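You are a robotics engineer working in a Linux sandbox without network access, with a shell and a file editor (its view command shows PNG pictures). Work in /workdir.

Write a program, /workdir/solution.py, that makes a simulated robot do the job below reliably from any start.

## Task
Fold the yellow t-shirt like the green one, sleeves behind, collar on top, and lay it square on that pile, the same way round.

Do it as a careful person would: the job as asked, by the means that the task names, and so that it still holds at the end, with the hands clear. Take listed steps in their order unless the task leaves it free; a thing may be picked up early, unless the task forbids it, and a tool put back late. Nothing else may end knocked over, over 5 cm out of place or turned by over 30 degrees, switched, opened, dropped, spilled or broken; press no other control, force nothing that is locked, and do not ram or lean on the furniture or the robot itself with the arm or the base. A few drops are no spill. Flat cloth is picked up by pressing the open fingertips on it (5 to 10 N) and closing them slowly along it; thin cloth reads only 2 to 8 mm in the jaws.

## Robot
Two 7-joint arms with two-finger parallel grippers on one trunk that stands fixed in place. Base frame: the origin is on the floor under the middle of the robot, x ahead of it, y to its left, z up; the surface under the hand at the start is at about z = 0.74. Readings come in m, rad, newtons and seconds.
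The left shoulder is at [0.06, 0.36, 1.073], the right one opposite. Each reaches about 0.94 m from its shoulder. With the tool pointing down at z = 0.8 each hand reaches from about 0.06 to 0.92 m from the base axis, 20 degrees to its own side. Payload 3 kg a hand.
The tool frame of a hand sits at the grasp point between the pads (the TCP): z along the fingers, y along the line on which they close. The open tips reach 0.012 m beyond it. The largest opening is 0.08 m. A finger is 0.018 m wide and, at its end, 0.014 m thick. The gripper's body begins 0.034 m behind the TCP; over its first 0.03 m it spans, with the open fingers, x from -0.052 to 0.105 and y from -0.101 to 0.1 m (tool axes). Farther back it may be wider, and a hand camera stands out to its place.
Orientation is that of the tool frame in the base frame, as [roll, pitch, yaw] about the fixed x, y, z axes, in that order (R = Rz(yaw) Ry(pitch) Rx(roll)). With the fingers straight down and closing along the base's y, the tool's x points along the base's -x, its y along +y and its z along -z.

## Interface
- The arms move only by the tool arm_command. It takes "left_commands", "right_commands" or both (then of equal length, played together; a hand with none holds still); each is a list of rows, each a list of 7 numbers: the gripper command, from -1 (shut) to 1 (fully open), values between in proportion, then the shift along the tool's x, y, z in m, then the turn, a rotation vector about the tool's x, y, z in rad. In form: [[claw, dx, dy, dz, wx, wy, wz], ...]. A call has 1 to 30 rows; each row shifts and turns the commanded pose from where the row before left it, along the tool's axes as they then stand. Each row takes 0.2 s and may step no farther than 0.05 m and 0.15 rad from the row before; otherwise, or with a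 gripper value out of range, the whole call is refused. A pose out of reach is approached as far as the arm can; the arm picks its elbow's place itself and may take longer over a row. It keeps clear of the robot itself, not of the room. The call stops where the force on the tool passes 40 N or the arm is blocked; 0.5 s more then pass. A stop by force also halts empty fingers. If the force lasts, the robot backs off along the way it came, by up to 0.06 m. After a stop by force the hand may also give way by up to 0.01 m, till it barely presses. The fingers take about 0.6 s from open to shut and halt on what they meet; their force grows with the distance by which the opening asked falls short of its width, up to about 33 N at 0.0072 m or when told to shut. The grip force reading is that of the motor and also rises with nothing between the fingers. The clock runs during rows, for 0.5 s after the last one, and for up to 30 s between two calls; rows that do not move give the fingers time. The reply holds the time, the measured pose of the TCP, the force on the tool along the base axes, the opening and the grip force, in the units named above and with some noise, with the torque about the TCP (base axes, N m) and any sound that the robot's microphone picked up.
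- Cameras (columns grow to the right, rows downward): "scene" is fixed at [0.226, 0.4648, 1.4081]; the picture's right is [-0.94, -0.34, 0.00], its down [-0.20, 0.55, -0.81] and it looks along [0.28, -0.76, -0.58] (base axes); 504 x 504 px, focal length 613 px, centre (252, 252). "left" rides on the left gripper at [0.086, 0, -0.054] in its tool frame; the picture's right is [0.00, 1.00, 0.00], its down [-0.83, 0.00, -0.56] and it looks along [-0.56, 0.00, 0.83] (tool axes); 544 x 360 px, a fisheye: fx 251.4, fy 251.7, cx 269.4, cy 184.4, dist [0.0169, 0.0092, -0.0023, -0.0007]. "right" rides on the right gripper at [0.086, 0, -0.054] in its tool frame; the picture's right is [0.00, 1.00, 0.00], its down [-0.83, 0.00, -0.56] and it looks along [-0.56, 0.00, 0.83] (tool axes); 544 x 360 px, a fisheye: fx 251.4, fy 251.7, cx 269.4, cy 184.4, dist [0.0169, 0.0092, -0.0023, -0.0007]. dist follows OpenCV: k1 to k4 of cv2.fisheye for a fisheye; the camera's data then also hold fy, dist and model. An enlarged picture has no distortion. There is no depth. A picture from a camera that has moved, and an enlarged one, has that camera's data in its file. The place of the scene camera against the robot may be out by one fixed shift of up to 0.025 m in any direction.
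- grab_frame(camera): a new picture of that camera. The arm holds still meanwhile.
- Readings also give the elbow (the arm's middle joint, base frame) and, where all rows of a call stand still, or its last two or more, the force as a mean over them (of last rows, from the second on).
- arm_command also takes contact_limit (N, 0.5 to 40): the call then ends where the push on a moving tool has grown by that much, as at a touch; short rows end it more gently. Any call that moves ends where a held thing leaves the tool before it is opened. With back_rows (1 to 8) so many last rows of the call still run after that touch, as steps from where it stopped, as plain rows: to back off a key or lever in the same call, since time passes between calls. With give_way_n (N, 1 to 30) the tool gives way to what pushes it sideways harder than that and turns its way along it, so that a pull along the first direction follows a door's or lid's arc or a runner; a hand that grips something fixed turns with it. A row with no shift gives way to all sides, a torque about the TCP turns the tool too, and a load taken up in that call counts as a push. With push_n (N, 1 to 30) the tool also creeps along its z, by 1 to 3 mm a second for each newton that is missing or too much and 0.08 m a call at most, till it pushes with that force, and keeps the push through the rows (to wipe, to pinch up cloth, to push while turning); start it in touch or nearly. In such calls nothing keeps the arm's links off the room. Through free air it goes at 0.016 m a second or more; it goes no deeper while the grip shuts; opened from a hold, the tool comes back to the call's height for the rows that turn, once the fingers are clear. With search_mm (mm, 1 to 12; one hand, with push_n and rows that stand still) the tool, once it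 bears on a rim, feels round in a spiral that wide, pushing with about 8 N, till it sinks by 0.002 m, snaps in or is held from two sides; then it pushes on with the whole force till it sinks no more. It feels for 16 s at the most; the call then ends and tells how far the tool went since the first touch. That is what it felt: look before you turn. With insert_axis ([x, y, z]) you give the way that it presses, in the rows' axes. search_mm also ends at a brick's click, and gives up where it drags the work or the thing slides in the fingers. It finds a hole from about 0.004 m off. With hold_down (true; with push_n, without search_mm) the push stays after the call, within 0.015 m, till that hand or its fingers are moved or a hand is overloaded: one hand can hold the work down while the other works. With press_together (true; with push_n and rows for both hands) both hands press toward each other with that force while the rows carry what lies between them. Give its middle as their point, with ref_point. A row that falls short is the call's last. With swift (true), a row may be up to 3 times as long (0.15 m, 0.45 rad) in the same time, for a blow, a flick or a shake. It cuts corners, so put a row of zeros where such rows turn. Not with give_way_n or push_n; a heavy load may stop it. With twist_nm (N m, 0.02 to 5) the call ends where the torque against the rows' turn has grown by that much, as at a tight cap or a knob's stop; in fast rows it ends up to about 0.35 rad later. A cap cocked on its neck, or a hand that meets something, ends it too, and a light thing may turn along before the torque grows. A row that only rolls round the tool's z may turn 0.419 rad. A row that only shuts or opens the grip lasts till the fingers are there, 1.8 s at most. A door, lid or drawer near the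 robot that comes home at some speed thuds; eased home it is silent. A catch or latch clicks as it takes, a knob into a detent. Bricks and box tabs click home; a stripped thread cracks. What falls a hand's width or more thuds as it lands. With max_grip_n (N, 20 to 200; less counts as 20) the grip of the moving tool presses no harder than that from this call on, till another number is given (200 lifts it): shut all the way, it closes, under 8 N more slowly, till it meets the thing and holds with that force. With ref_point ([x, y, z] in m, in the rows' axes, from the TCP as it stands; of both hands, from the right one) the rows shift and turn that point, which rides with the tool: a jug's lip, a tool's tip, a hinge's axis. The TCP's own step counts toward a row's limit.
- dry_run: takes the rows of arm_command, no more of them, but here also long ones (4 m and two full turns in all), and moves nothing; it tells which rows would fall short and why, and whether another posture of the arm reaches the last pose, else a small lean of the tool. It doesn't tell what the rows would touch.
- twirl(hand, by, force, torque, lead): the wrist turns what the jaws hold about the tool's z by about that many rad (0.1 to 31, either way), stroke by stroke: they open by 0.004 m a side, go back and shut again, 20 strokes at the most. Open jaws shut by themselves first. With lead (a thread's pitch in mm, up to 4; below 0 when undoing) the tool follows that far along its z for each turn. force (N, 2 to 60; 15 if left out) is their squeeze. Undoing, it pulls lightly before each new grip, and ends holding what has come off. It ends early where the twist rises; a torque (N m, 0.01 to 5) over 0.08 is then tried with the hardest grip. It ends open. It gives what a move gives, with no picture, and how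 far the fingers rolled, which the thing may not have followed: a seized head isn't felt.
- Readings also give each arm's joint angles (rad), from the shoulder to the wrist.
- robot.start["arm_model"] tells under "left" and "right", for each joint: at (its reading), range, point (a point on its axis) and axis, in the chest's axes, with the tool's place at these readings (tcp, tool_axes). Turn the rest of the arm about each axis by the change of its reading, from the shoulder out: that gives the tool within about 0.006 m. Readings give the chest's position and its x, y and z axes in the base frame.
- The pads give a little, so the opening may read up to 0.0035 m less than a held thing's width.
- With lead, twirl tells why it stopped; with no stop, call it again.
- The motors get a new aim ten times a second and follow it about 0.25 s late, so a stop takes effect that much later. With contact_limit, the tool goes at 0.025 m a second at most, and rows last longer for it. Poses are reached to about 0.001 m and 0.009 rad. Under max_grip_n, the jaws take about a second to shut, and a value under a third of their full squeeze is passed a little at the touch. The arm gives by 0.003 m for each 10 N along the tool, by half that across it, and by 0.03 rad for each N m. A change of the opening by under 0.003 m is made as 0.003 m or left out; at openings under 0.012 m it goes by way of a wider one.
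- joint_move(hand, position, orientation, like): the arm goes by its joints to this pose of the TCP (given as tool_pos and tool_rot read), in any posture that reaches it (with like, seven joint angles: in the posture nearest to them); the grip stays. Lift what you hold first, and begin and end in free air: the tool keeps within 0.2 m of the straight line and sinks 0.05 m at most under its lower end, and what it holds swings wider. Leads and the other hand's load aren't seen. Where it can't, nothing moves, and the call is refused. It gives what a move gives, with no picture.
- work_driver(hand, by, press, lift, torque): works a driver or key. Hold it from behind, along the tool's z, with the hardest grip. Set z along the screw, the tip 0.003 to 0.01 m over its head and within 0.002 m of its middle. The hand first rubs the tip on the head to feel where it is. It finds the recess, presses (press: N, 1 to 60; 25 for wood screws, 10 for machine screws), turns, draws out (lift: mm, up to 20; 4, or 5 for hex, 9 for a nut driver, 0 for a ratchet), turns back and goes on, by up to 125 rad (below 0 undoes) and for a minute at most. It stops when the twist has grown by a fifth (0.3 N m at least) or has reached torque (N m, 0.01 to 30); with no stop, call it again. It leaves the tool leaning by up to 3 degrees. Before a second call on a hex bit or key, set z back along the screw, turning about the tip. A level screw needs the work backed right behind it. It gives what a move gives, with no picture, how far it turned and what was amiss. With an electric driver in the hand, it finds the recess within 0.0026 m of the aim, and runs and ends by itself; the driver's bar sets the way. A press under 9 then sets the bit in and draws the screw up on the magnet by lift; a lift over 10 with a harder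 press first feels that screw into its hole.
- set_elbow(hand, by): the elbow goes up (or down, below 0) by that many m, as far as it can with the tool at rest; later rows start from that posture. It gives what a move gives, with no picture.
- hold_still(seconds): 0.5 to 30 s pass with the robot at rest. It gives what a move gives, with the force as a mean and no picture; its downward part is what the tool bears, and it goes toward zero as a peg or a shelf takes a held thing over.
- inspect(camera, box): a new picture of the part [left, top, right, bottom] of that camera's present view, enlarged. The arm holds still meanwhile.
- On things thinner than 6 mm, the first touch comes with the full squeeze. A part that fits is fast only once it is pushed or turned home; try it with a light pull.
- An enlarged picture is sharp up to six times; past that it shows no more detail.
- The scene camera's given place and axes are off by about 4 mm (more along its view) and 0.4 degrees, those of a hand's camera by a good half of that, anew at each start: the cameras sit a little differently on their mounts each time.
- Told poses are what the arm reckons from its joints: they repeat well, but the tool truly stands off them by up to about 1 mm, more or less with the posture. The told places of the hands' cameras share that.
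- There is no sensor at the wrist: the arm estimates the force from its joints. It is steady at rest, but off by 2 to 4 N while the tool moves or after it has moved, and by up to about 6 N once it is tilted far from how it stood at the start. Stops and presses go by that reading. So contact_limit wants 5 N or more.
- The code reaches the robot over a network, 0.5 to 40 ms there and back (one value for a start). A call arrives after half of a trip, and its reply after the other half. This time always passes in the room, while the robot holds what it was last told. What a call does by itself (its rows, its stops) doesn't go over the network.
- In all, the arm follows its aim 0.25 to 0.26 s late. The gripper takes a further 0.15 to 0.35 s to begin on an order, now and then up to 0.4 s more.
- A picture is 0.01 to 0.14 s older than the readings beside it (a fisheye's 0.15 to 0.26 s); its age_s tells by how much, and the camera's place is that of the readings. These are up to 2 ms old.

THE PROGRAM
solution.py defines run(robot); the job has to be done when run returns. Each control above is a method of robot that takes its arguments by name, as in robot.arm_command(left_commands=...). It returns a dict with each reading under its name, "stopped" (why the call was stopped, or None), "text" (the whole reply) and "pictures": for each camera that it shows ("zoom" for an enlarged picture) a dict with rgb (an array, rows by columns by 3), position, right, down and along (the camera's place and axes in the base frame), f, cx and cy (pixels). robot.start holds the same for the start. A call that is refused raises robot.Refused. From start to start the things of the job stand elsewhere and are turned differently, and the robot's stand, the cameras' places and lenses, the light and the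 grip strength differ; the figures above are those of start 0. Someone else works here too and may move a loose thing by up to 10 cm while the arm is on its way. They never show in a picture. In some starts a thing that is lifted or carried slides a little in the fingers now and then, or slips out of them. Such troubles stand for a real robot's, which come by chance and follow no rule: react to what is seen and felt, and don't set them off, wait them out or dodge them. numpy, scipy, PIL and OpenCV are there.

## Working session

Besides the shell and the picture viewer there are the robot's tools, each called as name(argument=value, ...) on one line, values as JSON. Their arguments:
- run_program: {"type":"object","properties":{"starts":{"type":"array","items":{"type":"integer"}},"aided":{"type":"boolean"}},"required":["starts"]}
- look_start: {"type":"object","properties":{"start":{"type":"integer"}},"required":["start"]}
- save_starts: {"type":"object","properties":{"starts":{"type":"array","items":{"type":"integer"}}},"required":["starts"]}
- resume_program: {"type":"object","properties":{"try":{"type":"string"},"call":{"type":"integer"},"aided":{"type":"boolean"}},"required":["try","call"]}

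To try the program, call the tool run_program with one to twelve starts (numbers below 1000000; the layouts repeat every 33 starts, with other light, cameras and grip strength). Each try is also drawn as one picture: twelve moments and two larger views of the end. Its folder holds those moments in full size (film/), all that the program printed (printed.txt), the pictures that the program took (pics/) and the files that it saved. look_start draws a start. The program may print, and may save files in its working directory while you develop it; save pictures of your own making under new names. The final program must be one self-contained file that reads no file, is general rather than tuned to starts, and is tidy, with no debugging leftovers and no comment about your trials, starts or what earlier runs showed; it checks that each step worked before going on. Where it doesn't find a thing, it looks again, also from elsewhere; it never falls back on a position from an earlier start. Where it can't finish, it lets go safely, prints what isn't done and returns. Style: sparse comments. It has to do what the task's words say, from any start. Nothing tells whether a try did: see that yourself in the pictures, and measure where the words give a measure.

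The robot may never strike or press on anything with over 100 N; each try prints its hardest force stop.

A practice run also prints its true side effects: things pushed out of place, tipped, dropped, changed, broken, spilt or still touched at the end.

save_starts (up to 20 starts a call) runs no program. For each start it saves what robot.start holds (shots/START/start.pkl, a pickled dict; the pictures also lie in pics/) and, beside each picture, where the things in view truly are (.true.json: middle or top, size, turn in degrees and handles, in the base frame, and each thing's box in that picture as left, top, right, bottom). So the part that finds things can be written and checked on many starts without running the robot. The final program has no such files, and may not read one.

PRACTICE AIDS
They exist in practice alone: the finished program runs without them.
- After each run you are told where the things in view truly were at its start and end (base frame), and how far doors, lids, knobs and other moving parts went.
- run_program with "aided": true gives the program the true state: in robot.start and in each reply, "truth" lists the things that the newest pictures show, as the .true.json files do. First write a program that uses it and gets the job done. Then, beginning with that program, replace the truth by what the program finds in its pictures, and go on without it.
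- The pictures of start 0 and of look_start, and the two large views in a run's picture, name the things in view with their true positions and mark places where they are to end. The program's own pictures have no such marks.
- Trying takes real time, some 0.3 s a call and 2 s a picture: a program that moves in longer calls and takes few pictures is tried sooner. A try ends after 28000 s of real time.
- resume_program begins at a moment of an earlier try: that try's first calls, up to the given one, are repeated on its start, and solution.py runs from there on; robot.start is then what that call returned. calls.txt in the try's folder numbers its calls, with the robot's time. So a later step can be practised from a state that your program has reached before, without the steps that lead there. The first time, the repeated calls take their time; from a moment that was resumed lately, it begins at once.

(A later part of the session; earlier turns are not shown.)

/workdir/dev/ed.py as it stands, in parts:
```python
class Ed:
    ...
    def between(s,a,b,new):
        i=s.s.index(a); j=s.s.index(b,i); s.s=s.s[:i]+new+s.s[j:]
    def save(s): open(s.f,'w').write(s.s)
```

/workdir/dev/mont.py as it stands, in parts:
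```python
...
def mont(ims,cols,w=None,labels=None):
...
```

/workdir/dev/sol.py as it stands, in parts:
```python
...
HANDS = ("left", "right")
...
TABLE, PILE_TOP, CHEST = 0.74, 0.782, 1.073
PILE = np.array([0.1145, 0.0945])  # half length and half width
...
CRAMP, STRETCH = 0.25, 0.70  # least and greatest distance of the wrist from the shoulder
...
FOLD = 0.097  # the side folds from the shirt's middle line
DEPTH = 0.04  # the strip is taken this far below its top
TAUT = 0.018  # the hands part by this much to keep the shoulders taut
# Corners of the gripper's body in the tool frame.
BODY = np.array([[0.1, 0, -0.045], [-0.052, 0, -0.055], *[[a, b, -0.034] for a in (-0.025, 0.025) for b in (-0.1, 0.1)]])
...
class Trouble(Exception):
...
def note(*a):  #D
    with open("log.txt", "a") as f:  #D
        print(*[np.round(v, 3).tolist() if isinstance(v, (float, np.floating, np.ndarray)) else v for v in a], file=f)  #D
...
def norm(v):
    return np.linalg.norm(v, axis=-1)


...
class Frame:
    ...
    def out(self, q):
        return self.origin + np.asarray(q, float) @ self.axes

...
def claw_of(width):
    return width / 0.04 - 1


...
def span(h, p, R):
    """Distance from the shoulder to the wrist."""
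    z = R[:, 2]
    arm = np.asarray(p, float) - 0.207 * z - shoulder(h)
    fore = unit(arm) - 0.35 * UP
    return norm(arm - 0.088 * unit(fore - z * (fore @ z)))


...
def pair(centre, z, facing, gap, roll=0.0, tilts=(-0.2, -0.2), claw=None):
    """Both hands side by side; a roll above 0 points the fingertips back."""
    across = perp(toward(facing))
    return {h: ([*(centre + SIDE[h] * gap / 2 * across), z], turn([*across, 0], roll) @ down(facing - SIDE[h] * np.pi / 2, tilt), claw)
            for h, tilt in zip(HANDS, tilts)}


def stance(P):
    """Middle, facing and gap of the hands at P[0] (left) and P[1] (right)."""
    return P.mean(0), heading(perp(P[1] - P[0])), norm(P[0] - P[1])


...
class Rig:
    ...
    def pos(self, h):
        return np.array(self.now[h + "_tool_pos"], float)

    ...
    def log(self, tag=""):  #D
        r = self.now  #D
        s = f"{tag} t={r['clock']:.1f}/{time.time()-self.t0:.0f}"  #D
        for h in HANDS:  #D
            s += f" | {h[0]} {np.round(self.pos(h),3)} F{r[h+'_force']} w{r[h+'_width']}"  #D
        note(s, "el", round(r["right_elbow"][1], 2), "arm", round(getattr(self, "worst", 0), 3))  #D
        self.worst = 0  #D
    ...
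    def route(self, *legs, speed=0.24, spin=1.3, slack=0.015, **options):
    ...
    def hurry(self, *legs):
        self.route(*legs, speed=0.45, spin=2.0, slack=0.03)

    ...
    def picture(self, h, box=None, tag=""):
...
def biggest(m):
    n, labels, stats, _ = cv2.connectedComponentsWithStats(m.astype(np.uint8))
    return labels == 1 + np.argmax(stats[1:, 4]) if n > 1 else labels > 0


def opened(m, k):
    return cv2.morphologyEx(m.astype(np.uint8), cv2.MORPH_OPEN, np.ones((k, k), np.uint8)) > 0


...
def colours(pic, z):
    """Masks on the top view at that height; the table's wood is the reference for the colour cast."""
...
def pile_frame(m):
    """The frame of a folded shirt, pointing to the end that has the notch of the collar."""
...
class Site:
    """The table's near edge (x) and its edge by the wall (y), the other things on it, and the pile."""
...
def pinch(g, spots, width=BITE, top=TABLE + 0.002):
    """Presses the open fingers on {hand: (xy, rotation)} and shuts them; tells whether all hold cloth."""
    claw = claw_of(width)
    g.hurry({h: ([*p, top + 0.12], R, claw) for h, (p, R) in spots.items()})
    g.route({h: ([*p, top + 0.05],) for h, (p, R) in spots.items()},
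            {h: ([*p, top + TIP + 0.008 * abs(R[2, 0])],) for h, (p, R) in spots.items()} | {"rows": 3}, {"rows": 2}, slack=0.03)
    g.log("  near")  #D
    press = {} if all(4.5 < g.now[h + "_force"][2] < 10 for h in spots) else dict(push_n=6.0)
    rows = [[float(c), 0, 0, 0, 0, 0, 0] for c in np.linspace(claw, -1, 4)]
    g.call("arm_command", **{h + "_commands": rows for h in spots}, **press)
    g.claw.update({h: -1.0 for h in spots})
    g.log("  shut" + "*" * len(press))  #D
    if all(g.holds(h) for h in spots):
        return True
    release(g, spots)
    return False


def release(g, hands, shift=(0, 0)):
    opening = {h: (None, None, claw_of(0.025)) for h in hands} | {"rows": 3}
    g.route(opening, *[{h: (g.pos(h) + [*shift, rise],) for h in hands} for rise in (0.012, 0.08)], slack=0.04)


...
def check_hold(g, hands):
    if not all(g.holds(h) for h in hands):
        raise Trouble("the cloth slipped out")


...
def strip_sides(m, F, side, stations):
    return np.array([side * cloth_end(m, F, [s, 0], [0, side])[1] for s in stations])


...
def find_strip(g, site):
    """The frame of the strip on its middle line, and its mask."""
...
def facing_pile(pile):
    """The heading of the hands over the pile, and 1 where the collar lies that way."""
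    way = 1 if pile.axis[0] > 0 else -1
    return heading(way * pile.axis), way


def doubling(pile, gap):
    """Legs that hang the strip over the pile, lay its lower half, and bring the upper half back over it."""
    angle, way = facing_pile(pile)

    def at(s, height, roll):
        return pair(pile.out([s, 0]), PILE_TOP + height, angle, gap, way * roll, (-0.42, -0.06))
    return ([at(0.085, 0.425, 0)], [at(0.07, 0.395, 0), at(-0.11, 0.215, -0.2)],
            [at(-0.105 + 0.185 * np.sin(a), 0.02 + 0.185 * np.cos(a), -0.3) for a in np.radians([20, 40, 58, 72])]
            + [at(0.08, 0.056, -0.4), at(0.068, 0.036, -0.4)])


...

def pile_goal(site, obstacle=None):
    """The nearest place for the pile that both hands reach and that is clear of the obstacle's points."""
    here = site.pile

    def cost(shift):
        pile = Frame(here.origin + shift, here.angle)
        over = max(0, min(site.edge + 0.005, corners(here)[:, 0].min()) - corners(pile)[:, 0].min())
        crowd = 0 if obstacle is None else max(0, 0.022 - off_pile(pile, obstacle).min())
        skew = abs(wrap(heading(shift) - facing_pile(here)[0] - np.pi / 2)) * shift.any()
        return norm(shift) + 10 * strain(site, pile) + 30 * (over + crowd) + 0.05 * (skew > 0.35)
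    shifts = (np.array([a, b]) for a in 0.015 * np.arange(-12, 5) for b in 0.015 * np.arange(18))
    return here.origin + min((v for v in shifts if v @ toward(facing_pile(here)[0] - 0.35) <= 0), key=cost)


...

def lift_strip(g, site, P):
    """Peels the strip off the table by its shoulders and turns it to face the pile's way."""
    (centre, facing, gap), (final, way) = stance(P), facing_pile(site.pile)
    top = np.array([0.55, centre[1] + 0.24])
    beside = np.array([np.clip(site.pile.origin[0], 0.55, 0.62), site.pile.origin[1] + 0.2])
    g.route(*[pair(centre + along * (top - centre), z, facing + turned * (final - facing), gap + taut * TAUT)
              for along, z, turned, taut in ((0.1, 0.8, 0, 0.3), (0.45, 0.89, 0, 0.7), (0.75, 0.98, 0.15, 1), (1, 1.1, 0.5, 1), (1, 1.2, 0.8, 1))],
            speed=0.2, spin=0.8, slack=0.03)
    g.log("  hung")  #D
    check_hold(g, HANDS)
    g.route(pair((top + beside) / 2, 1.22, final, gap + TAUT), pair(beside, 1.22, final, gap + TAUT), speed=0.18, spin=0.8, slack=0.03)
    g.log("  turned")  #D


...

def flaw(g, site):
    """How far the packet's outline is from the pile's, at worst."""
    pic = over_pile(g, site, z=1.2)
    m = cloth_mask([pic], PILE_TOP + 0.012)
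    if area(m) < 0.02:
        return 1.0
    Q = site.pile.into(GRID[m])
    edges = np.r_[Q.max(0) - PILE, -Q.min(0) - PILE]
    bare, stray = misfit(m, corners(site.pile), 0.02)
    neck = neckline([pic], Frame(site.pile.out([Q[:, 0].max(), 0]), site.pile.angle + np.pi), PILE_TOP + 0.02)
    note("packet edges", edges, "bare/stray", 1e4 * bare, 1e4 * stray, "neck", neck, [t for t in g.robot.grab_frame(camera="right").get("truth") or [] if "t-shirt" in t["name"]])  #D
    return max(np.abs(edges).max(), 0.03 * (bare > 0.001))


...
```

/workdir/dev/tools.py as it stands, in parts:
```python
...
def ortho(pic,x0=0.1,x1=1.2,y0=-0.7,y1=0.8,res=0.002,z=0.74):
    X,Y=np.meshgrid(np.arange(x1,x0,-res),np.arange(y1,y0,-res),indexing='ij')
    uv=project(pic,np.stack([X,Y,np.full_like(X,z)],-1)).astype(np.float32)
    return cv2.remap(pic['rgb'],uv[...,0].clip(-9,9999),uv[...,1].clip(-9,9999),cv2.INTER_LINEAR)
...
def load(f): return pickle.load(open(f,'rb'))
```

View /workdir/dev/m1.png

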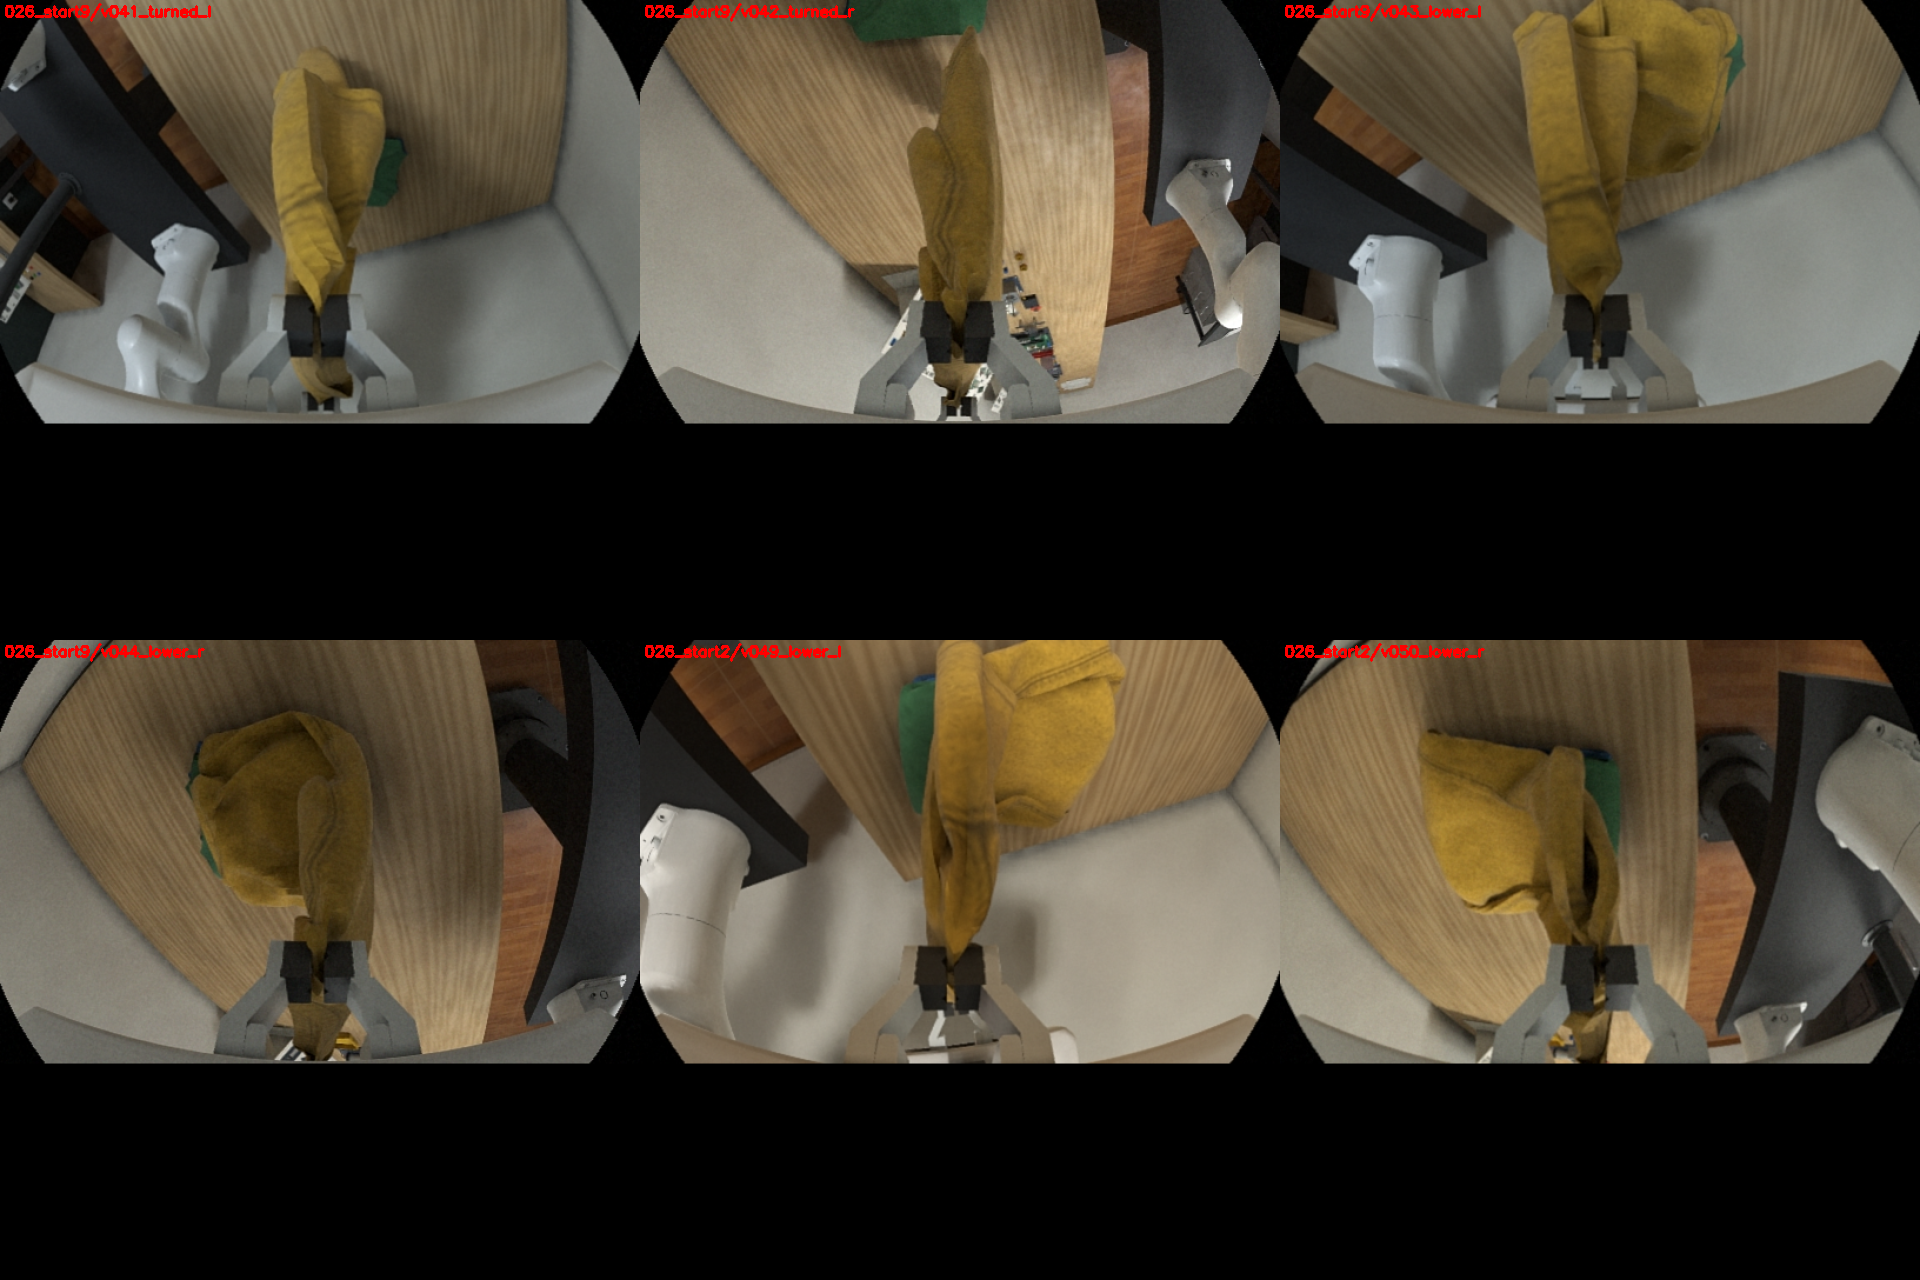

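```bash
cd /workdir; python3 - <<'EOF'
from dev.tools import *
ims=[];lab=[]
for r in ('023_start2','023_start5','023_start6'):
    fs=sorted(glob.glob(f'runs/{r}/v*.pkl'))
    k=[i for i,f in enumerate(fs) if 'turned_l' in f][0]
    p=load(fs[k-1]); im=ortho(p,0.25,0.85,-0.2,0.4,0.6/480,0.745)[:480,:480,::-1].copy(); ims.append(im); lab.append(fs[k-1][5:])
    for f in fs[k:k+2]:
        im=load(f)['rgb']; c=np.zeros((544,544,3),np.uint8); c[:360]=im; ims.append(cv2.resize(c[...,::-1],(480,480))); lab.append(f[5:])
    f=[f for f in fs[k:] if 'pile_rz' in f][0]
    p=load(f); t=[t for t in p['truth'] if 'yellow' in t['name']][0]
    cx,cy=t['centre'][:2]
    ims.append(ortho(p,cx-0.17,cx+0.17,cy-0.17,cy+0.17,0.34/480,0.795)[:480,:480,::-1].copy()); lab.append(f[5:])
cv2.imwrite('dev/m1.png',mont(ims,4,480,lab))
EOF
grep -n "def take_shoulders" -A22 dev/sol_v2.py; grep -h -B6 turned runs/023_start[256]/log.txt | sed -e 's/ F\[[^]]*\]//g' | cut -c1-150 | grep -e shut -e spots -e hung -e turned; ls runs/01[0-7]*/ -d; tail -3 runs/017_start25/log.txt | cut -c1-200
```

```text
1082:def take_shoulders(g, site, angle):
1083-    """Pinches both shoulders of the strip; returns its frame and the gap between the hands."""
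1084-    for _ in range(3):
1085-        F, width = find_strip(g, site, angle)
1086-        facing, gap, centre = heading(facing_pile(site.pile)[1] * F.axis), max(width - 0.04, 0.15), F.out([0.02, 0])
1087-        g.hurry(pair(centre, 0.97, facing / 2, gap + 0.1, claw=claw_of(BITE)), pair(centre, 0.87, facing, gap + 0.02))
1088-        if pinch(g, {h: (np.array(p[:2]), R) for h, (p, R, _) in pair(centre, 0, facing, gap).items()}):
1089-            return F, gap
1090-        g.hurry(pair(centre, 0.87, facing, gap + 0.02), pair(centre, 0.97, facing / 2, gap + 0.1))
1091-    raise Trouble("the shoulders could not be pinched")
1092-
1093-
1094-def stack(g, site, angle):
1095-    F, gap = take_shoulders(g, site, angle)
1096-    lift_strip(g, site, F, gap)
1097-    seen = pile_frame(biggest(opened(np.any([colours(g.picture(h, tag="turned"), PILE_TOP - 0.004)["green"] for h in HANDS], 0), 5)))
1098-    note("  pile seen", seen and seen.origin, site.pile.origin)  #D
1099-    if seen and norm(seen.origin - site.pile.origin) > 0.018:
1100-        if site.home:
1101-            site.home = Frame(site.home.origin + seen.origin - site.pile.origin, site.home.angle)
1102-        site.pile = seen
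1103-        if strain(site, seen) > 0.03:
1104-            raise Trouble("the pile was moved out of reach")
  shut t=359.4/5192 | l [0.639 0.226 0.758] w0.0039 | r [0.489 0.229 0.757] w0.0048 el -0.09 arm -0.179
  hung t=363.0/5332 | l [0.59  0.159 1.198] w0.0036 | r [0.508 0.013 1.197] w0.0045 el -0.32 arm -0.428
  turned t=365.4/5436 | l [ 0.567 -0.064  1.221] w0.0036 | r [ 0.536 -0.229  1.22 ] w0.0045 el -0.41 arm -0.526
  shut t=384.4/5302 | l [ 0.461 -0.001  0.757] w0.0017 | r [0.61  0.001 0.757] w0.0045 el -0.26 arm -0.367
  hung t=387.8/5404 | l [0.498 0.206 1.198] w0.0017 | r [0.604 0.078 1.196] w0.0039 el -0.24 arm -0.348
  turned t=390.5/5487 | l [0.534 0.042 1.22 ] w0.0017 | r [ 0.596 -0.115  1.22 ] w0.0036 el -0.33 arm -0.442
  shut t=445.1/6168 | l [0.636 0.314 0.758] w0.0018 | r [0.487 0.315 0.757] w0.0018 el -0.08 arm -0.169
  hung t=449.2/6313 | l [0.566 0.257 1.197] w0.0018 | r [0.535 0.092 1.195] w0.0018 el -0.27 arm -0.375
  turned t=451.6/6364 | l [0.529 0.03  1.221] w0.0018 | r [ 0.573 -0.13   1.22 ] w0.0018 el -0.33 arm -0.449
runs/010_start25/
runs/011_start2/
runs/012_start25/
runs/013_start25/
runs/014_start25/
runs/014_start8/
runs/015_start25/
runs/015_start8/
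runs/016_start12/
runs/016_start21/
runs/017_start25/
    truth [[0.655, 0.013, 0.744], [0.641, -0.075, 0.742], [0.616, -0.01, 0.76], [0.594, 0.069, 0.751]] neck [0.633, -0.005, 0.771] open 0.24
end t=188.7/244 | l [0.55  0.15  1.171] F[-2.5, 0.0, 2.4] w0.0799 | r [ 0.551 -0.191  1.17 ] F[-0.2, 0.5, 0.4] w0.0799 el -0.39
    truth [[0.655, 0.013, 0.745], [0.641, -0.075, 0.746], [0.616, -0.009, 0.761], [0.593, 0.069, 0.75]] neck [0.702, 0.0, 0.742] open 0.29
```

View /workdir/dev/m1.png

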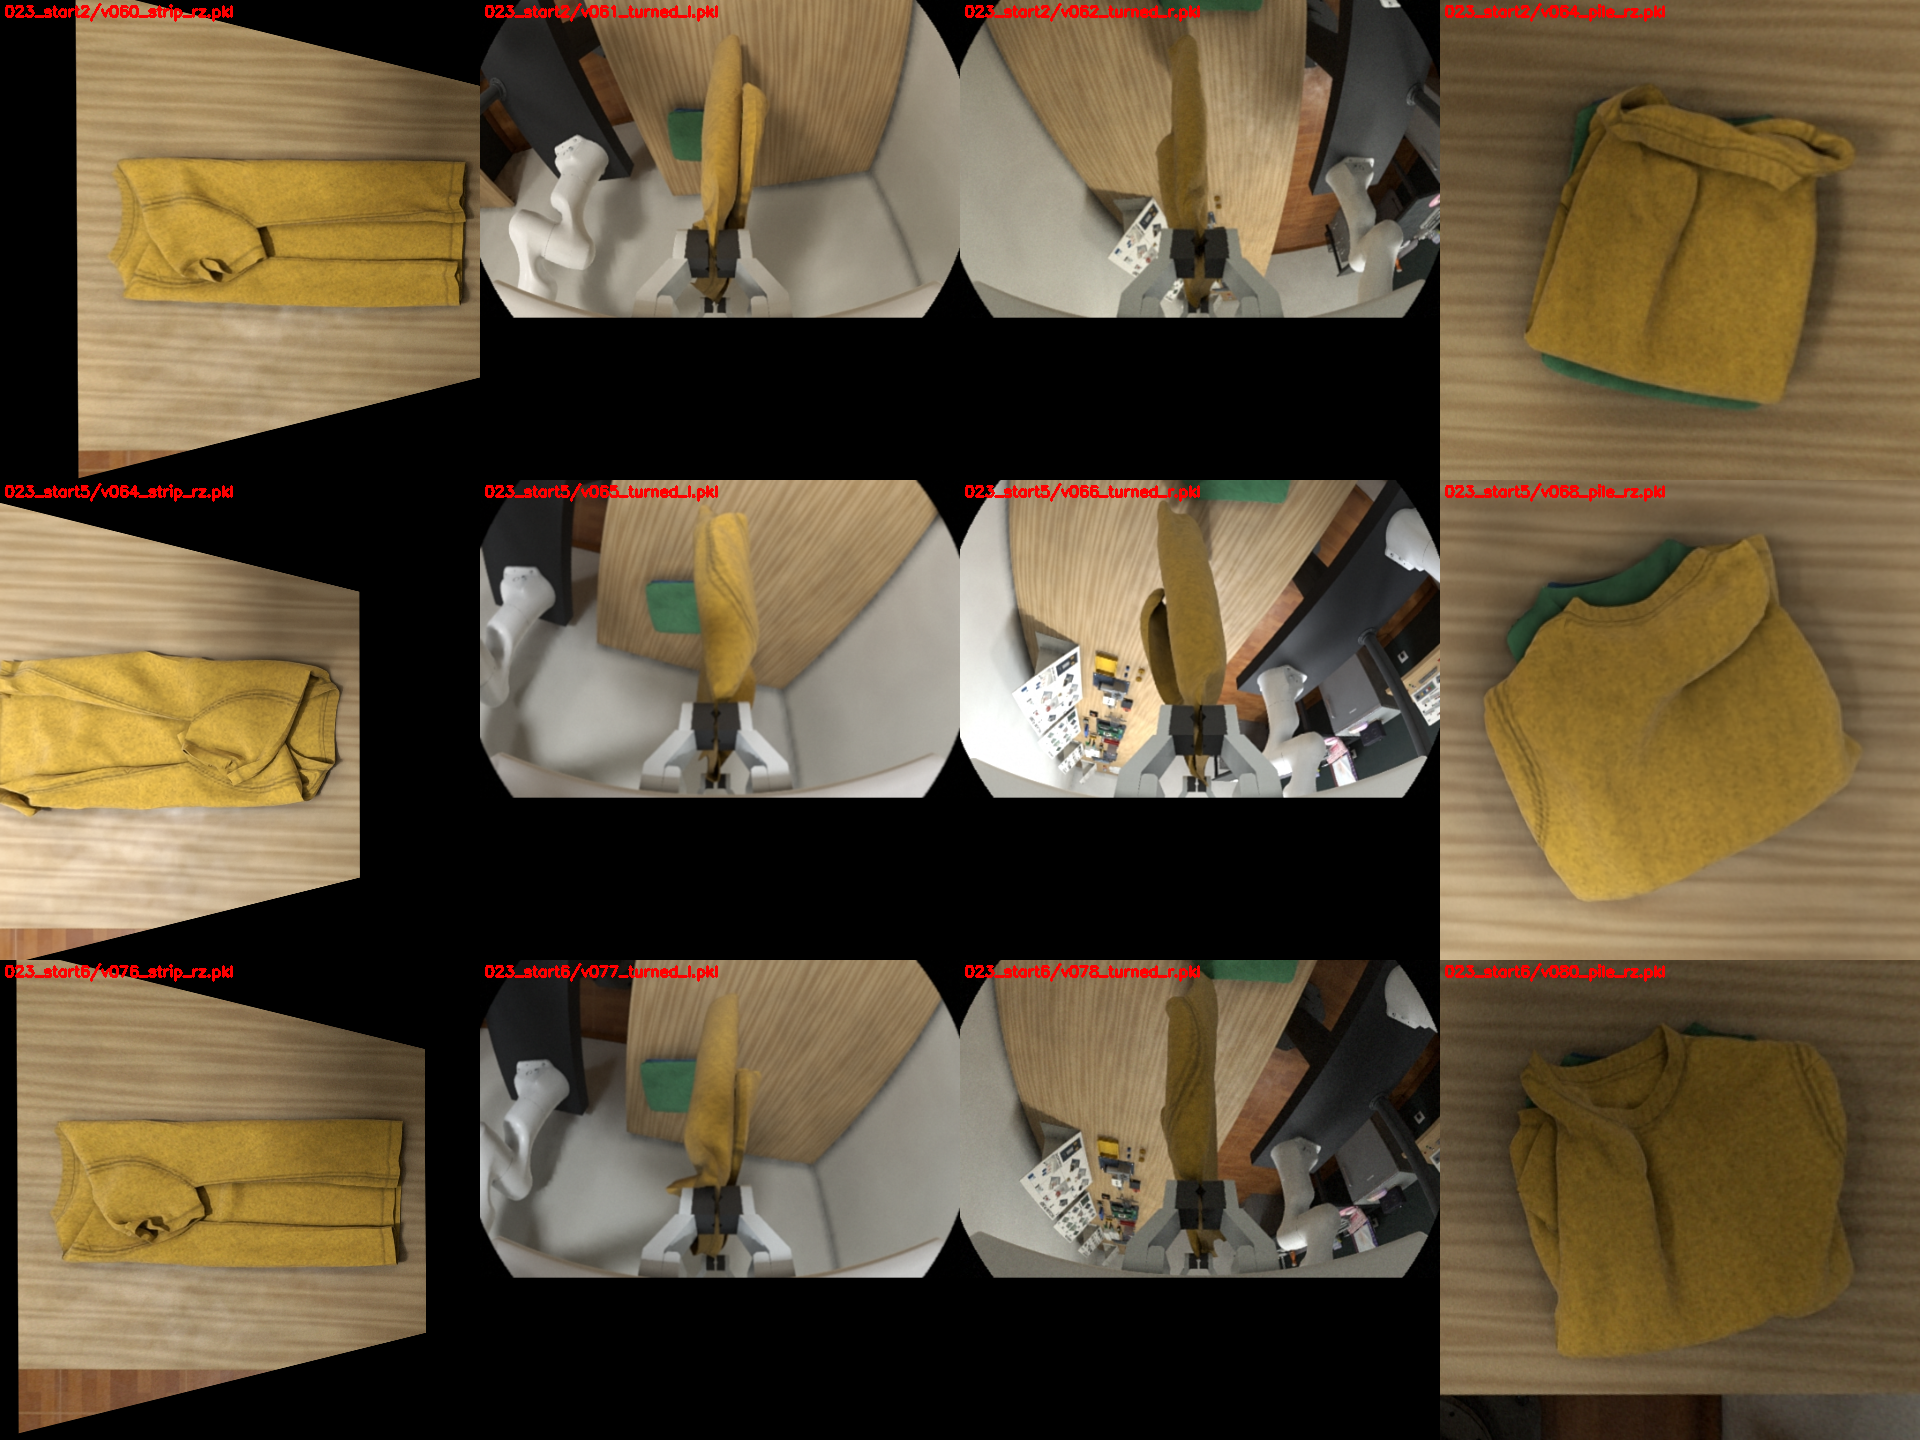

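```bash
cd /workdir; head -30 dev/e12.py; grep -n "" runs/026_start2/log.txt | sed -e 's/ F\[[^]]*\]//g' | tail -32 | cut -c1-170; tail -62 runs/026_start2/calls.txt | tr '\n' ';'; echo; tail -50 runs/026_start9/calls.txt | tr '\n' ';'
```

```text
from scipy.optimize import least_squares


def chain(model, q):
    R, t, points = np.eye(3), np.zeros(3), []
    for axis, p, angle in zip(model["axis"], np.array(model["point"]), q - np.array(model["at"])):
        points.append(R @ p + t)
        S = turn(axis, angle)
        R, t = R @ S, t + R @ (p - S @ p)
    return points[3] + 1.073 * UP, R @ model["tcp"] + t + 1.073 * UP, R @ np.transpose(model["tool_axes"])


def swing(g, p, R, elbow):
    model = g.robot.start["arm_model"]["right"]
    lo, hi = np.transpose(model["range"])

    def error(q):
        e, t, S = chain(model, q)
        return np.r_[10 * (t - p), 2 * Rot.from_matrix(S.T @ R).as_rotvec(), e[1] - elbow, 0.01 * q]
    like = least_squares(error, [0.3, 0.3, 0.1, 2, 0, 1, 0], bounds=(lo + 0.1, hi - 0.1)).x
    g.call("joint_move", hand="right", position=list(map(float, p)), orientation=Rot.from_matrix(R).as_euler("xyz").tolist(), like=like.tolist())
    g.aim["right"] = R
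    note("swing", np.round(like, 2), g.now["right_joint angles"], g.now["right_elbow"])


def feel(g, step, n, tag):
    d = g.rot("right").T @ step
    r = g.call("arm_command", right_commands=[[g.claw["right"], *map(float, d), 0, 0, 0]] * n, contact_limit=6)
61:  up t=237.6/2044 | l [0.481 0.317 0.883] w0.0039 | r [ 0.463 -0.057  0.905] w0.0039 el -0.28 arm -0.39
62:  tucked t=240.1/2071 | l [0.608 0.319 0.763] w0.0039 | r [ 0.612 -0.056  0.762] w0.0039 el -0.22 arm -0.334
63:strip t=243.2/2089 | l [0.53  0.29  1.169] w0.0795 | r [ 0.531 -0.049  1.168] w0.0801 el -0.31 arm -0.425
64:   neck 0.037 -0.011
65:strip 0.543 [0.524, -0.102] 88.709 widths [0.187, 0.187, 0.187, 0.181, 0.179] bare/stray cm2 0.0 0.0
66:   swing [0.028, -0.37, -0.047, 2.334, -0.016, 1.175, 1.485]
67:   pile [0.492, -0.421] 165.409 [0.217, 0.18] notch [-0.001, 0.01]
68:pile [0.497, -0.422] -14.591 wall -0.638 0.10100000351667404 [([0.493, -0.422], -16.0), ([0.503, -0.422], -19.0)]
69:goal [0.497, -0.362] strain 0.091
70:stroke [0.497, -0.537] [0.005, 1.0] 0.06 -104.591
71:   swing [1.347, 0.665, -1.477, 2.506, 0.728, 0.735, 1.119]
72:  down t=256.2/2105 | l [0.53  0.289 1.171] w0.0795 | r [ 0.497 -0.537  0.764] w0.07 el -0.23 arm -0.529
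73:  slid t=259.4/2111 | l [0.53  0.289 1.171] w0.0795 | r [ 0.496 -0.471  0.764] w0.07 el -0.2 arm -0.47
74:   swing [-0.003, -0.363, 0.101, 2.325, 0.037, 1.178, 1.578]
75:   pile [0.491, -0.36] 169.714 [0.219, 0.179] notch [-0.001, 0.01]
76:pile [0.495, -0.361] -10.286 wall -0.638 0.0860000029206276 [([0.491, -0.361], -12.0), ([0.503, -0.375], -14.0)]
77:goal [0.495, -0.361] strain 0
78:strip t=267.8/2129 | l [0.529 0.29  1.17 ] w0.0795 | r [ 0.529 -0.05   1.17 ] w0.0801 el -0.31 arm -0.483
79:   neck 0.038 -0.009
80:strip 0.539 [0.527, -0.101] 88.762 widths [0.187, 0.185, 0.185, 0.181, 0.176] bare/stray cm2 0.0 0.0
81:  spots [[0.04, -0.082], [0.04, 0.082]]
82:  near t=275.1/2140 | l [ 0.61  -0.064  0.757] w0.0316 | r [ 0.446 -0.059  0.757] w0.0325 el -0.24 arm -0.404
83:  shut* t=281.8/2198 | l [ 0.611 -0.064  0.757] w0.0031 | r [ 0.447 -0.059  0.756] w0.0042 el -0.24 arm -0.348
84:  hung t=285.9/2229 | l [0.591 0.261 1.198] w0.0028 | r [0.509 0.097 1.198] w0.0039 el -0.29 arm -0.388
85:  turned t=288.7/2245 | l [ 0.566 -0.071  1.219] w0.0028 | r [ 0.534 -0.25   1.22 ] w0.0036 el -0.35 arm -0.468
86:   pile [0.486, -0.36] -164.377 [0.212, 0.174] notch [-0.006, -0.007]
87:  pile seen [0.481, -0.361] [0.495, -0.361]
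88:  lower t=295.1/2295 | l [ 0.404 -0.251  0.997] w0.0028 | r [ 0.372 -0.43   0.997] w0.0036 el -0.34 arm -0.586
89:  upper t=298.6/2327 | l [ 0.578 -0.284  0.817] w0.0028 | r [ 0.547 -0.462  0.818] w0.0036 el -0.45 arm -0.565
90:   swing [-0.038, -0.389, 0.124, 2.142, 0.051, 1.386, 1.564]
91:   neck 0.024 -0.004
92:packet edges [-0.004, 0.037, -0.037, 0.03] bare/stray 33.52 17.44 neck None [{'name': 'yellow t-shirt', 'centre': [0.51, -0.358, 0.793], 'corners': [[0.418, -0.431, 0.
164 243.2 s grab_frame;165 243.2 s grab_frame;166 243.3 s inspect;167 243.3 s inspect;168 247.7 s joint_move;169 247.7 s grab_frame;170 247.7 s inspect;171 247.8 s grab_frame;172 251.7 s joint_move;173 251.8 s dry_run;174 253.1 s arm_command;175 253.1 s dry_run;176 256.2 s arm_command;177 256.3 s dry_run;178 259.4 s arm_command;179 259.5 s dry_run;180 260.2 s arm_command;181 260.2 s dry_run;182 261.8 s arm_command;183 265.5 s joint_move;184 265.5 s grab_frame;185 265.5 s inspect;186 265.6 s grab_frame;187 265.7 s dry_run;188 267.8 s arm_command;189 267.8 s grab_frame;190 267.8 s grab_frame;191 267.9 s inspect;192 267.9 s inspect;193 268.2 s dry_run;194 271.1 s arm_command;195 271.2 s dry_run;196 273.1 s arm_command;197 273.2 s dry_run;198 275.1 s arm_command;199 281.8 s arm_command;200 281.8 s dry_run;201 285.9 s arm_command;202 286.0 s dry_run;203 288.7 s arm_command;204 288.7 s grab_frame;205 288.8 s grab_frame;206 288.9 s dry_run;207 292.0 s arm_command;208 292.0 s dry_run;209 295.1 s arm_command;210 295.1 s grab_frame;211 295.1 s grab_frame;212 295.2 s dry_run;213 298.6 s arm_command;214 298.6 s grab_frame;215 298.6 s grab_frame;216 298.6 s dry_run;217 300.5 s arm_command;218 300.5 s dry_run;219 302.6 s arm_command;220 302.6 s dry_run;221 304.2 s arm_command;222 309.9 s joint_move;223 309.9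 s grab_frame;224 310.0 s inspect;225 310.0 s grab_frame;
138 179.7 s arm_command;139 179.7 s dry_run;140 184.1 s arm_command;141 184.2 s dry_run;142 185.0 s arm_command;143 185.1 s dry_run;144 186.6 s arm_command;145 190.1 s joint_move;146 190.1 s grab_frame;147 190.1 s inspect;148 190.2 s grab_frame;149 190.4 s dry_run;150 192.5 s arm_command;151 192.5 s grab_frame;152 192.6 s grab_frame;153 192.7 s inspect;154 192.7 s inspect;155 193.1 s dry_run;156 195.3 s arm_command;157 195.3 s dry_run;158 196.6 s arm_command;159 196.6 s dry_run;160 199.7 s arm_command;161 206.2 s arm_command;162 206.3 s dry_run;163 210.2 s arm_command;164 210.2 s dry_run;165 212.8 s arm_command;166 212.8 s grab_frame;167 212.9 s grab_frame;168 213.0 s dry_run;169 216.3 s arm_command;170 216.4 s dry_run;171 219.3 s arm_command;172 219.3 s grab_frame;173 219.4 s grab_frame;174 219.5 s dry_run;175 222.6 s arm_command;176 222.6 s grab_frame;177 222.7 s grab_frame;178 222.7 s dry_run;179 225.2 s arm_command;180 225.2 s dry_run;181 226.9 s arm_command;182 226.9 s dry_run;183 229.0 s arm_command;184 233.5 s joint_move;185 233.5 s grab_frame;186 233.5 s inspect;187 233.6 s grab_frame;
```

```bash
cd /workdir; grep -h " near" runs/026_start*/log.txt | awk -F'F' '{print $2, $3}' | sed -e 's/w[^F]*\] / /' | cut -c1-70 | head -40; cp dev/sol.py dev/sol_v3.py; cat > dev/p6.py <<'EOF'
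from dev.ed import Ed
e=Ed()
e.rep('''DEPTH = 0.04  # the strip is taken this far below its top
TAUT = 0.018  # the hands part by this much to keep the shoulders taut
''','''MIDDLE = 0.228  # the cross fold from the neck
INSET = 0.03  # the strip is taken this far from its sides
TILTS = (-0.42, -0.2)  # the hands lean apart to hold it
''')
e.rep('np.linspace(claw, -1, 4)]','np.linspace(claw, -1, round(width / 0.009))]')
e.between('def doubling(','def pile_goal(','''def laying(pile, gap):
    """Legs that hang the doubled strip beyond the pile's collar end and draw it over the pile."""
    angle, way = facing_pile(pile)
    return [pair(pile.out([s, 0]), PILE_TOP + height, angle, gap, way * roll, TILTS)
            for s, height, roll in ((0.145, 0.25, -0.4), (0.135, 0.2, -0.4), (0.1, 0.185, -0.4), (-0.02, 0.068, -0.4),
                                    (-0.07, 0.036, -0.55), (-0.09, 0.026, -0.6))]


def strain(site, pile):
    """By how much the hands would be short of reach or of room at a pile in that place."""
    legs = laying(pile, 2 * (PILE[1] - INSET))
    return (max(0, *(span("left", *leg["left"][:2]) - STRETCH - 0.3 * (leg["left"][0][2] - PILE_TOP) for leg in legs))
            + max(0, *(site.wall + 0.2 - leg["right"][0][1] for leg in legs)))


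''')
e.between('def lift_strip(','def flaw(','''def lift_strip(g, site, F, P):
    """Lifts the strip by its middle, peeling the upper half off the table, and turns it to face the pile's way."""
    (centre, facing, gap), final = stance(P), facing_pile(site.pile)[0]
    beside = np.array([np.clip(site.pile.origin[0] + 0.05, 0.55, 0.65), site.pile.origin[1] + 0.2])
    top = centre - 0.15 * F.axis
    g.route(*[pair(centre - along * F.axis, z, facing, gap + 0.004, 0, TILTS) for along, z in ((0.01, 0.79), (0.1, 0.9), (0.15, 0.97), (0.15, 1.02))],
            speed=0.15, slack=0.03)
    g.log("  hung")  #D
    [g.picture(h, tag="hung") for h in HANDS]  #D
    check_hold(g, HANDS)
    g.route(pair(beside, 1.12, final, gap + 0.004, 0, TILTS), speed=0.15, spin=0.7, slack=0.03)
    g.log("  turned")  #D


def take_middle(g, site):
    """Pinches all layers of the strip on both sides of its middle; returns its frame and the two points."""
    for _ in range(3):
        F, m = find_strip(g, site)
        Q = np.array([[MIDDLE, k * (strip_sides(m, F, k, [MIDDLE])[0] - INSET)] for k in (-1, 1)])
        P = F.out(Q)[::facing_pile(site.pile)[1]]
        centre, facing, gap = stance(P)
        note("  spots", Q)  #D
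        approach = [pair(centre, 0.97, facing / 2, gap + 0.12, 0, TILTS, claw_of(0.064)), pair(centre, 0.87, facing, gap + 0.02, 0, TILTS)]
        g.hurry(*approach)
        if pinch(g, {h: (np.array(p[:2]), R) for h, (p, R, _) in pair(centre, 0, facing, gap, 0, TILTS).items()}, 0.064, TABLE + 0.002):
            return F, P
        g.hurry(*approach[::-1])
    raise Trouble("the strip could not be pinched")


def stack(g, site):
    F, P = take_middle(g, site)
    lift_strip(g, site, F, P)
    seen = pile_frame(biggest(opened(np.any([colours(g.picture(h, tag="turned"), PILE_TOP - 0.004)["green"] for h in HANDS], 0), 5)))
    note("  pile seen", seen and seen.origin, site.pile.origin)  #D
    if seen and norm(seen.origin - site.pile.origin) > 0.018:
        if site.home:
            site.home = Frame(site.home.origin + seen.origin - site.pile.origin, site.home.angle)
        site.pile = seen
        if strain(site, seen) > 0.03:
            raise Trouble("the pile was moved out of reach")
    legs = laying(site.pile, norm(P[0] - P[1]) + 0.004)
    g.route(legs[0], {"rows": 3}, speed=0.12, spin=0.8, slack=0.03)
    check_hold(g, HANDS)
    [g.picture(h, tag="lower") for h in (*HANDS, "scene")]  #D
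    g.route(*legs[1:], speed=0.1, slack=0.03)
    g.log("  upper")  #D
    [g.picture(h, tag="upper") for h in (*HANDS, "scene")]  #D
    site.shirt = site.pile.origin
    release(g, HANDS, -0.025 * site.pile.axis)
    g.hurry({"left": (g.pos("left") + [0, 0.2, 0.2],), "right": (g.pos("right") + [0, 0.04, 0.15],)})


''')
e.save()
EOF
python3 -m dev.p6; cat > dev/x1.py <<'EOF'


def resumed(robot):
    if "arm_model" not in robot.start:
        robot.start["arm_model"] = ARM_MODEL
    g = Rig(robot)
    site = Site.__new__(Site)
    k = min(STATES, key=lambda k: abs(k - robot.start["clock"]))
    site.edge, site.wall, site.high, pile, site.shirt = STATES[k]
    site.pile, site.home, site.line, g.wall = Frame(pile[:2], np.radians(pile[2])), None, max(site.edge + 0.16, 0.48), site.wall
    return g, site


STATES = {192.5: (0.288, -0.588, 0.41, (0.564, -0.272, -21.8), np.array([0.54, 0.16])),
          267.8: (0.288, -0.638, 0.36, (0.495, -0.361, -10.3), np.array([0.53, 0.12]))}


def run(robot):
    g, site = resumed(robot)
    try:
        stack(g, site)
        flaw(g, site)
        g.picture("scene", tag="end")
    except Trouble as why:
        note("TROUBLE", why)
EOF
python3 - <<'EOF'
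import pickle
m=pickle.load(open('/workdir/shots/9/start.pkl','rb'))['arm_model']
open('/workdir/dev/am.py','w').write('\n\nARM_MODEL = '+repr(m)+'\n')
EOF
cat dev/sol.py dev/am.py dev/x1.py > solution.py; python3 - <<'EOF'
import runpy,numpy as np
M=runpy.run_path('/workdir/solution.py')
class S: pass
for wall,p in ((-0.588,(0.564,-0.272,-21.8)),(-0.638,(0.495,-0.361,-10.3))):
    s=S(); s.wall=wall; pile=M['Frame'](p[:2],np.radians(p[2])); print(M['strain'](s,pile))
    for leg in M['laying'](pile,0.125):
        print([ (np.round(leg[h][0],3).tolist(), round(M['span'](h,*leg[h][:2]),3), round(float(np.linalg.norm(M['rotvec'](leg[h][1],M['lean'](h,np.array(leg[h][0]),leg[h][1])))),2)) for h in M['HANDS']])
EOF
```

```text
[0.4, -1.3, 4.5]  w0.0801 el -0.35 arm -0.471
[1.0, -0.6, 0.8]  w0.0801 el -0.35 arm -0.471
[0.9, -1.7, 0.0]  w0.042 el -0.24 arm -0.47
[0.4, 0.1, 0.8]  w0.0801 el -0.35 arm -0.47
[1.9, -0.6, -0.8]  w0.042 el -0.26 arm -0.47
[0.9, -0.5, 2.4]  w0.036 el -0.25 arm -0.383
[-0.5, 0.9, 2.1]  w0.0363 el -0.15 arm -0.284
[1.5, -0.6, 3.2]  w0.0357 el -0.23 arm -0.398
[1.2, -1.4, 3.5]  w0.036 el -0.19 arm -0.321
[1.4, -0.7, 0.4]  w0.0801 el -0.35 arm -0.472
[0.5, -1.3, 2.0]  w0.0801 el -0.35 arm -0.473
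[0.4, -2.0, 2.6]  w0.0801 el -0.35 arm -0.474
[1.0, -1.4, 0.1]  w0.042 el -0.24 arm -0.474
[1.5, -1.4, 1.6]  w0.0795 el -0.35 arm -0.469
[1.4, -1.1, 1.0]  w0.0795 el -0.35 arm -0.47
[1.6, -1.7, 0.6]  w0.0417 el -0.26 arm -0.47
[-0.1, 0.1, 6.0]  w0.036 el -0.29 arm -0.421
[1.5, -1.6, 2.0]  w0.0363 el -0.14 arm -0.272
[1.0, -1.4, 2.6]  w0.0366 el -0.23 arm -0.4
[-0.5, -1.6, 7.6]  w0.0363 el -0.22 arm -0.353
[1.5, -0.3, 3.3]  w0.0324 el -0.25 arm -0.411
[0.8, -0.1, 5.3]  w0.0799 el -0.35 arm -0.466
[1.1, -0.6, 2.6]  w0.0799 el -0.35 arm -0.468
[-0.5, -0.3, -0.4]  w0.0421 el -0.28 arm -0.468
[-0.4, -0.5, -0.6]  w0.0796 el -0.34 arm -0.46
[-0.6, 0.4, -1.5]  w0.0796 el -0.35 arm -0.47
[0.2, -0.9, -1.3]  w0.0416 el -0.27 arm -0.47
[0.9, -0.6, 2.4]  w0.0362 el -0.21 arm -0.339
[-0.4, -0.7, 2.6]  w0.0362 el -0.29 arm -0.426
[0.3, -1.1, 2.2]  w0.0365 el -0.24 arm -0.386
[0.1, 0.3, 3.0]  w0.036 el -0.23 arm -0.359
[0.8, -0.5, 0.8]  w0.0317 el -0.24 arm -0.404
[1.5, 1.2, 1.1]  w0.0801 el -0.35 arm -0.472
[0.0, -1.0, 2.0]  w0.0801 el -0.35 arm -0.472
[-2.3, 0.4, -0.2]  w0.0418 el -0.26 arm -0.472
[0.1, 1.2, 0.2]  w0.0797 el -0.34 arm -0.462
[-0.9, 0.1, 0.8]  w0.0797 el -0.35 arm -0.465
[-0.2, -0.1, 3.8]  w0.0797 el -0.35 arm -0.466
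[1.8, 0.9, -0.2]  w0.0418 el -0.26 arm -0.467
[-1.9, -0.7, 2.0]  w0.0359 el -0.28 arm -0.405
0
[([0.722, -0.268, 1.032], np.float64(0.743), 0.4), ([0.675, -0.384, 1.032], np.float64(0.461), 0.0)]
[([0.713, -0.264, 0.982], np.float64(0.729), 0.26), ([0.666, -0.38, 0.982], np.float64(0.443), 0.0)]
[([0.68, -0.251, 0.967], np.float64(0.695), 0.0), ([0.634, -0.367, 0.967], np.float64(0.408), 0.0)]
[([0.569, -0.207, 0.85], np.float64(0.59), 0.0), ([0.522, -0.323, 0.85], np.float64(0.304), 0.0)]
[([0.522, -0.188, 0.818], np.float64(0.542), 0.0), ([0.476, -0.304, 0.818], np.float64(0.267), 0.0)]
[([0.504, -0.181, 0.808], np.float64(0.526), 0.0), ([0.457, -0.297, 0.808], np.float64(0.258), 0.0)]
0.01238690613858412
[([0.649, -0.325, 1.032], np.float64(0.724), 0.2), ([0.626, -0.448, 1.032], np.float64(0.429), 0.0)]
[([0.639, -0.324, 0.982], np.float64(0.712), 0.1), ([0.617, -0.447, 0.982], np.float64(0.409), 0.0)]
[([0.605, -0.317, 0.967], np.float64(0.684), 0.0), ([0.582, -0.44, 0.967], np.float64(0.372), 0.0)]
[([0.486, -0.296, 0.85], np.float64(0.604), 0.0), ([0.464, -0.419, 0.85], np.float64(0.258), 0.0)]
[([0.437, -0.287, 0.818], np.float64(0.572), 0.0), ([0.415, -0.41, 0.818], np.float64(0.217), 0.4)]
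[([0.418, -0.283, 0.808], np.float64(0.562), 0.0), ([0.395, -0.406, 0.808], np.float64(0.209), 0.55)]
```

resume_program(try="026_start9", call=150, aided=true)

```text
start 9: the program ran to its end; ended at 232 s after 42 calls; force stops 0; side effects: tee pile was pushed out of place; picture: runs/027_start9/film.png
truly, at the start (base frame, m): yellow t-shirt middle [0.53, -0.094, 0.77], its own corners (two of the hem, then the upper outer ends) [[0.495, -0.084, 0.741], [0.502, -0.025, 0.742], [0.485, -0.063, 0.763], [0.565, -0.092, 0.741]], the middle of its top edge [0.561, -0.029, 0.743], 21% lying open; folded green t-shirt middle [0.543, -0.357, 0.771], turned -117.0 degrees; folded blue t-shirt middle [0.552, -0.353, 0.75], turned -119.0 degrees
truly, at the end (base frame, m): yellow t-shirt middle [0.564, -0.269, 0.794], its own corners (two of the hem, then the upper outer ends) [[0.679, -0.221, 0.786], [0.63, -0.341, 0.791], [0.608, -0.277, 0.796], [0.605, -0.306, 0.802]], the middle of its top edge [0.664, -0.302, 0.783], 30% lying open; folded green t-shirt middle [0.56, -0.269, 0.771], turned -113.0 degrees
```

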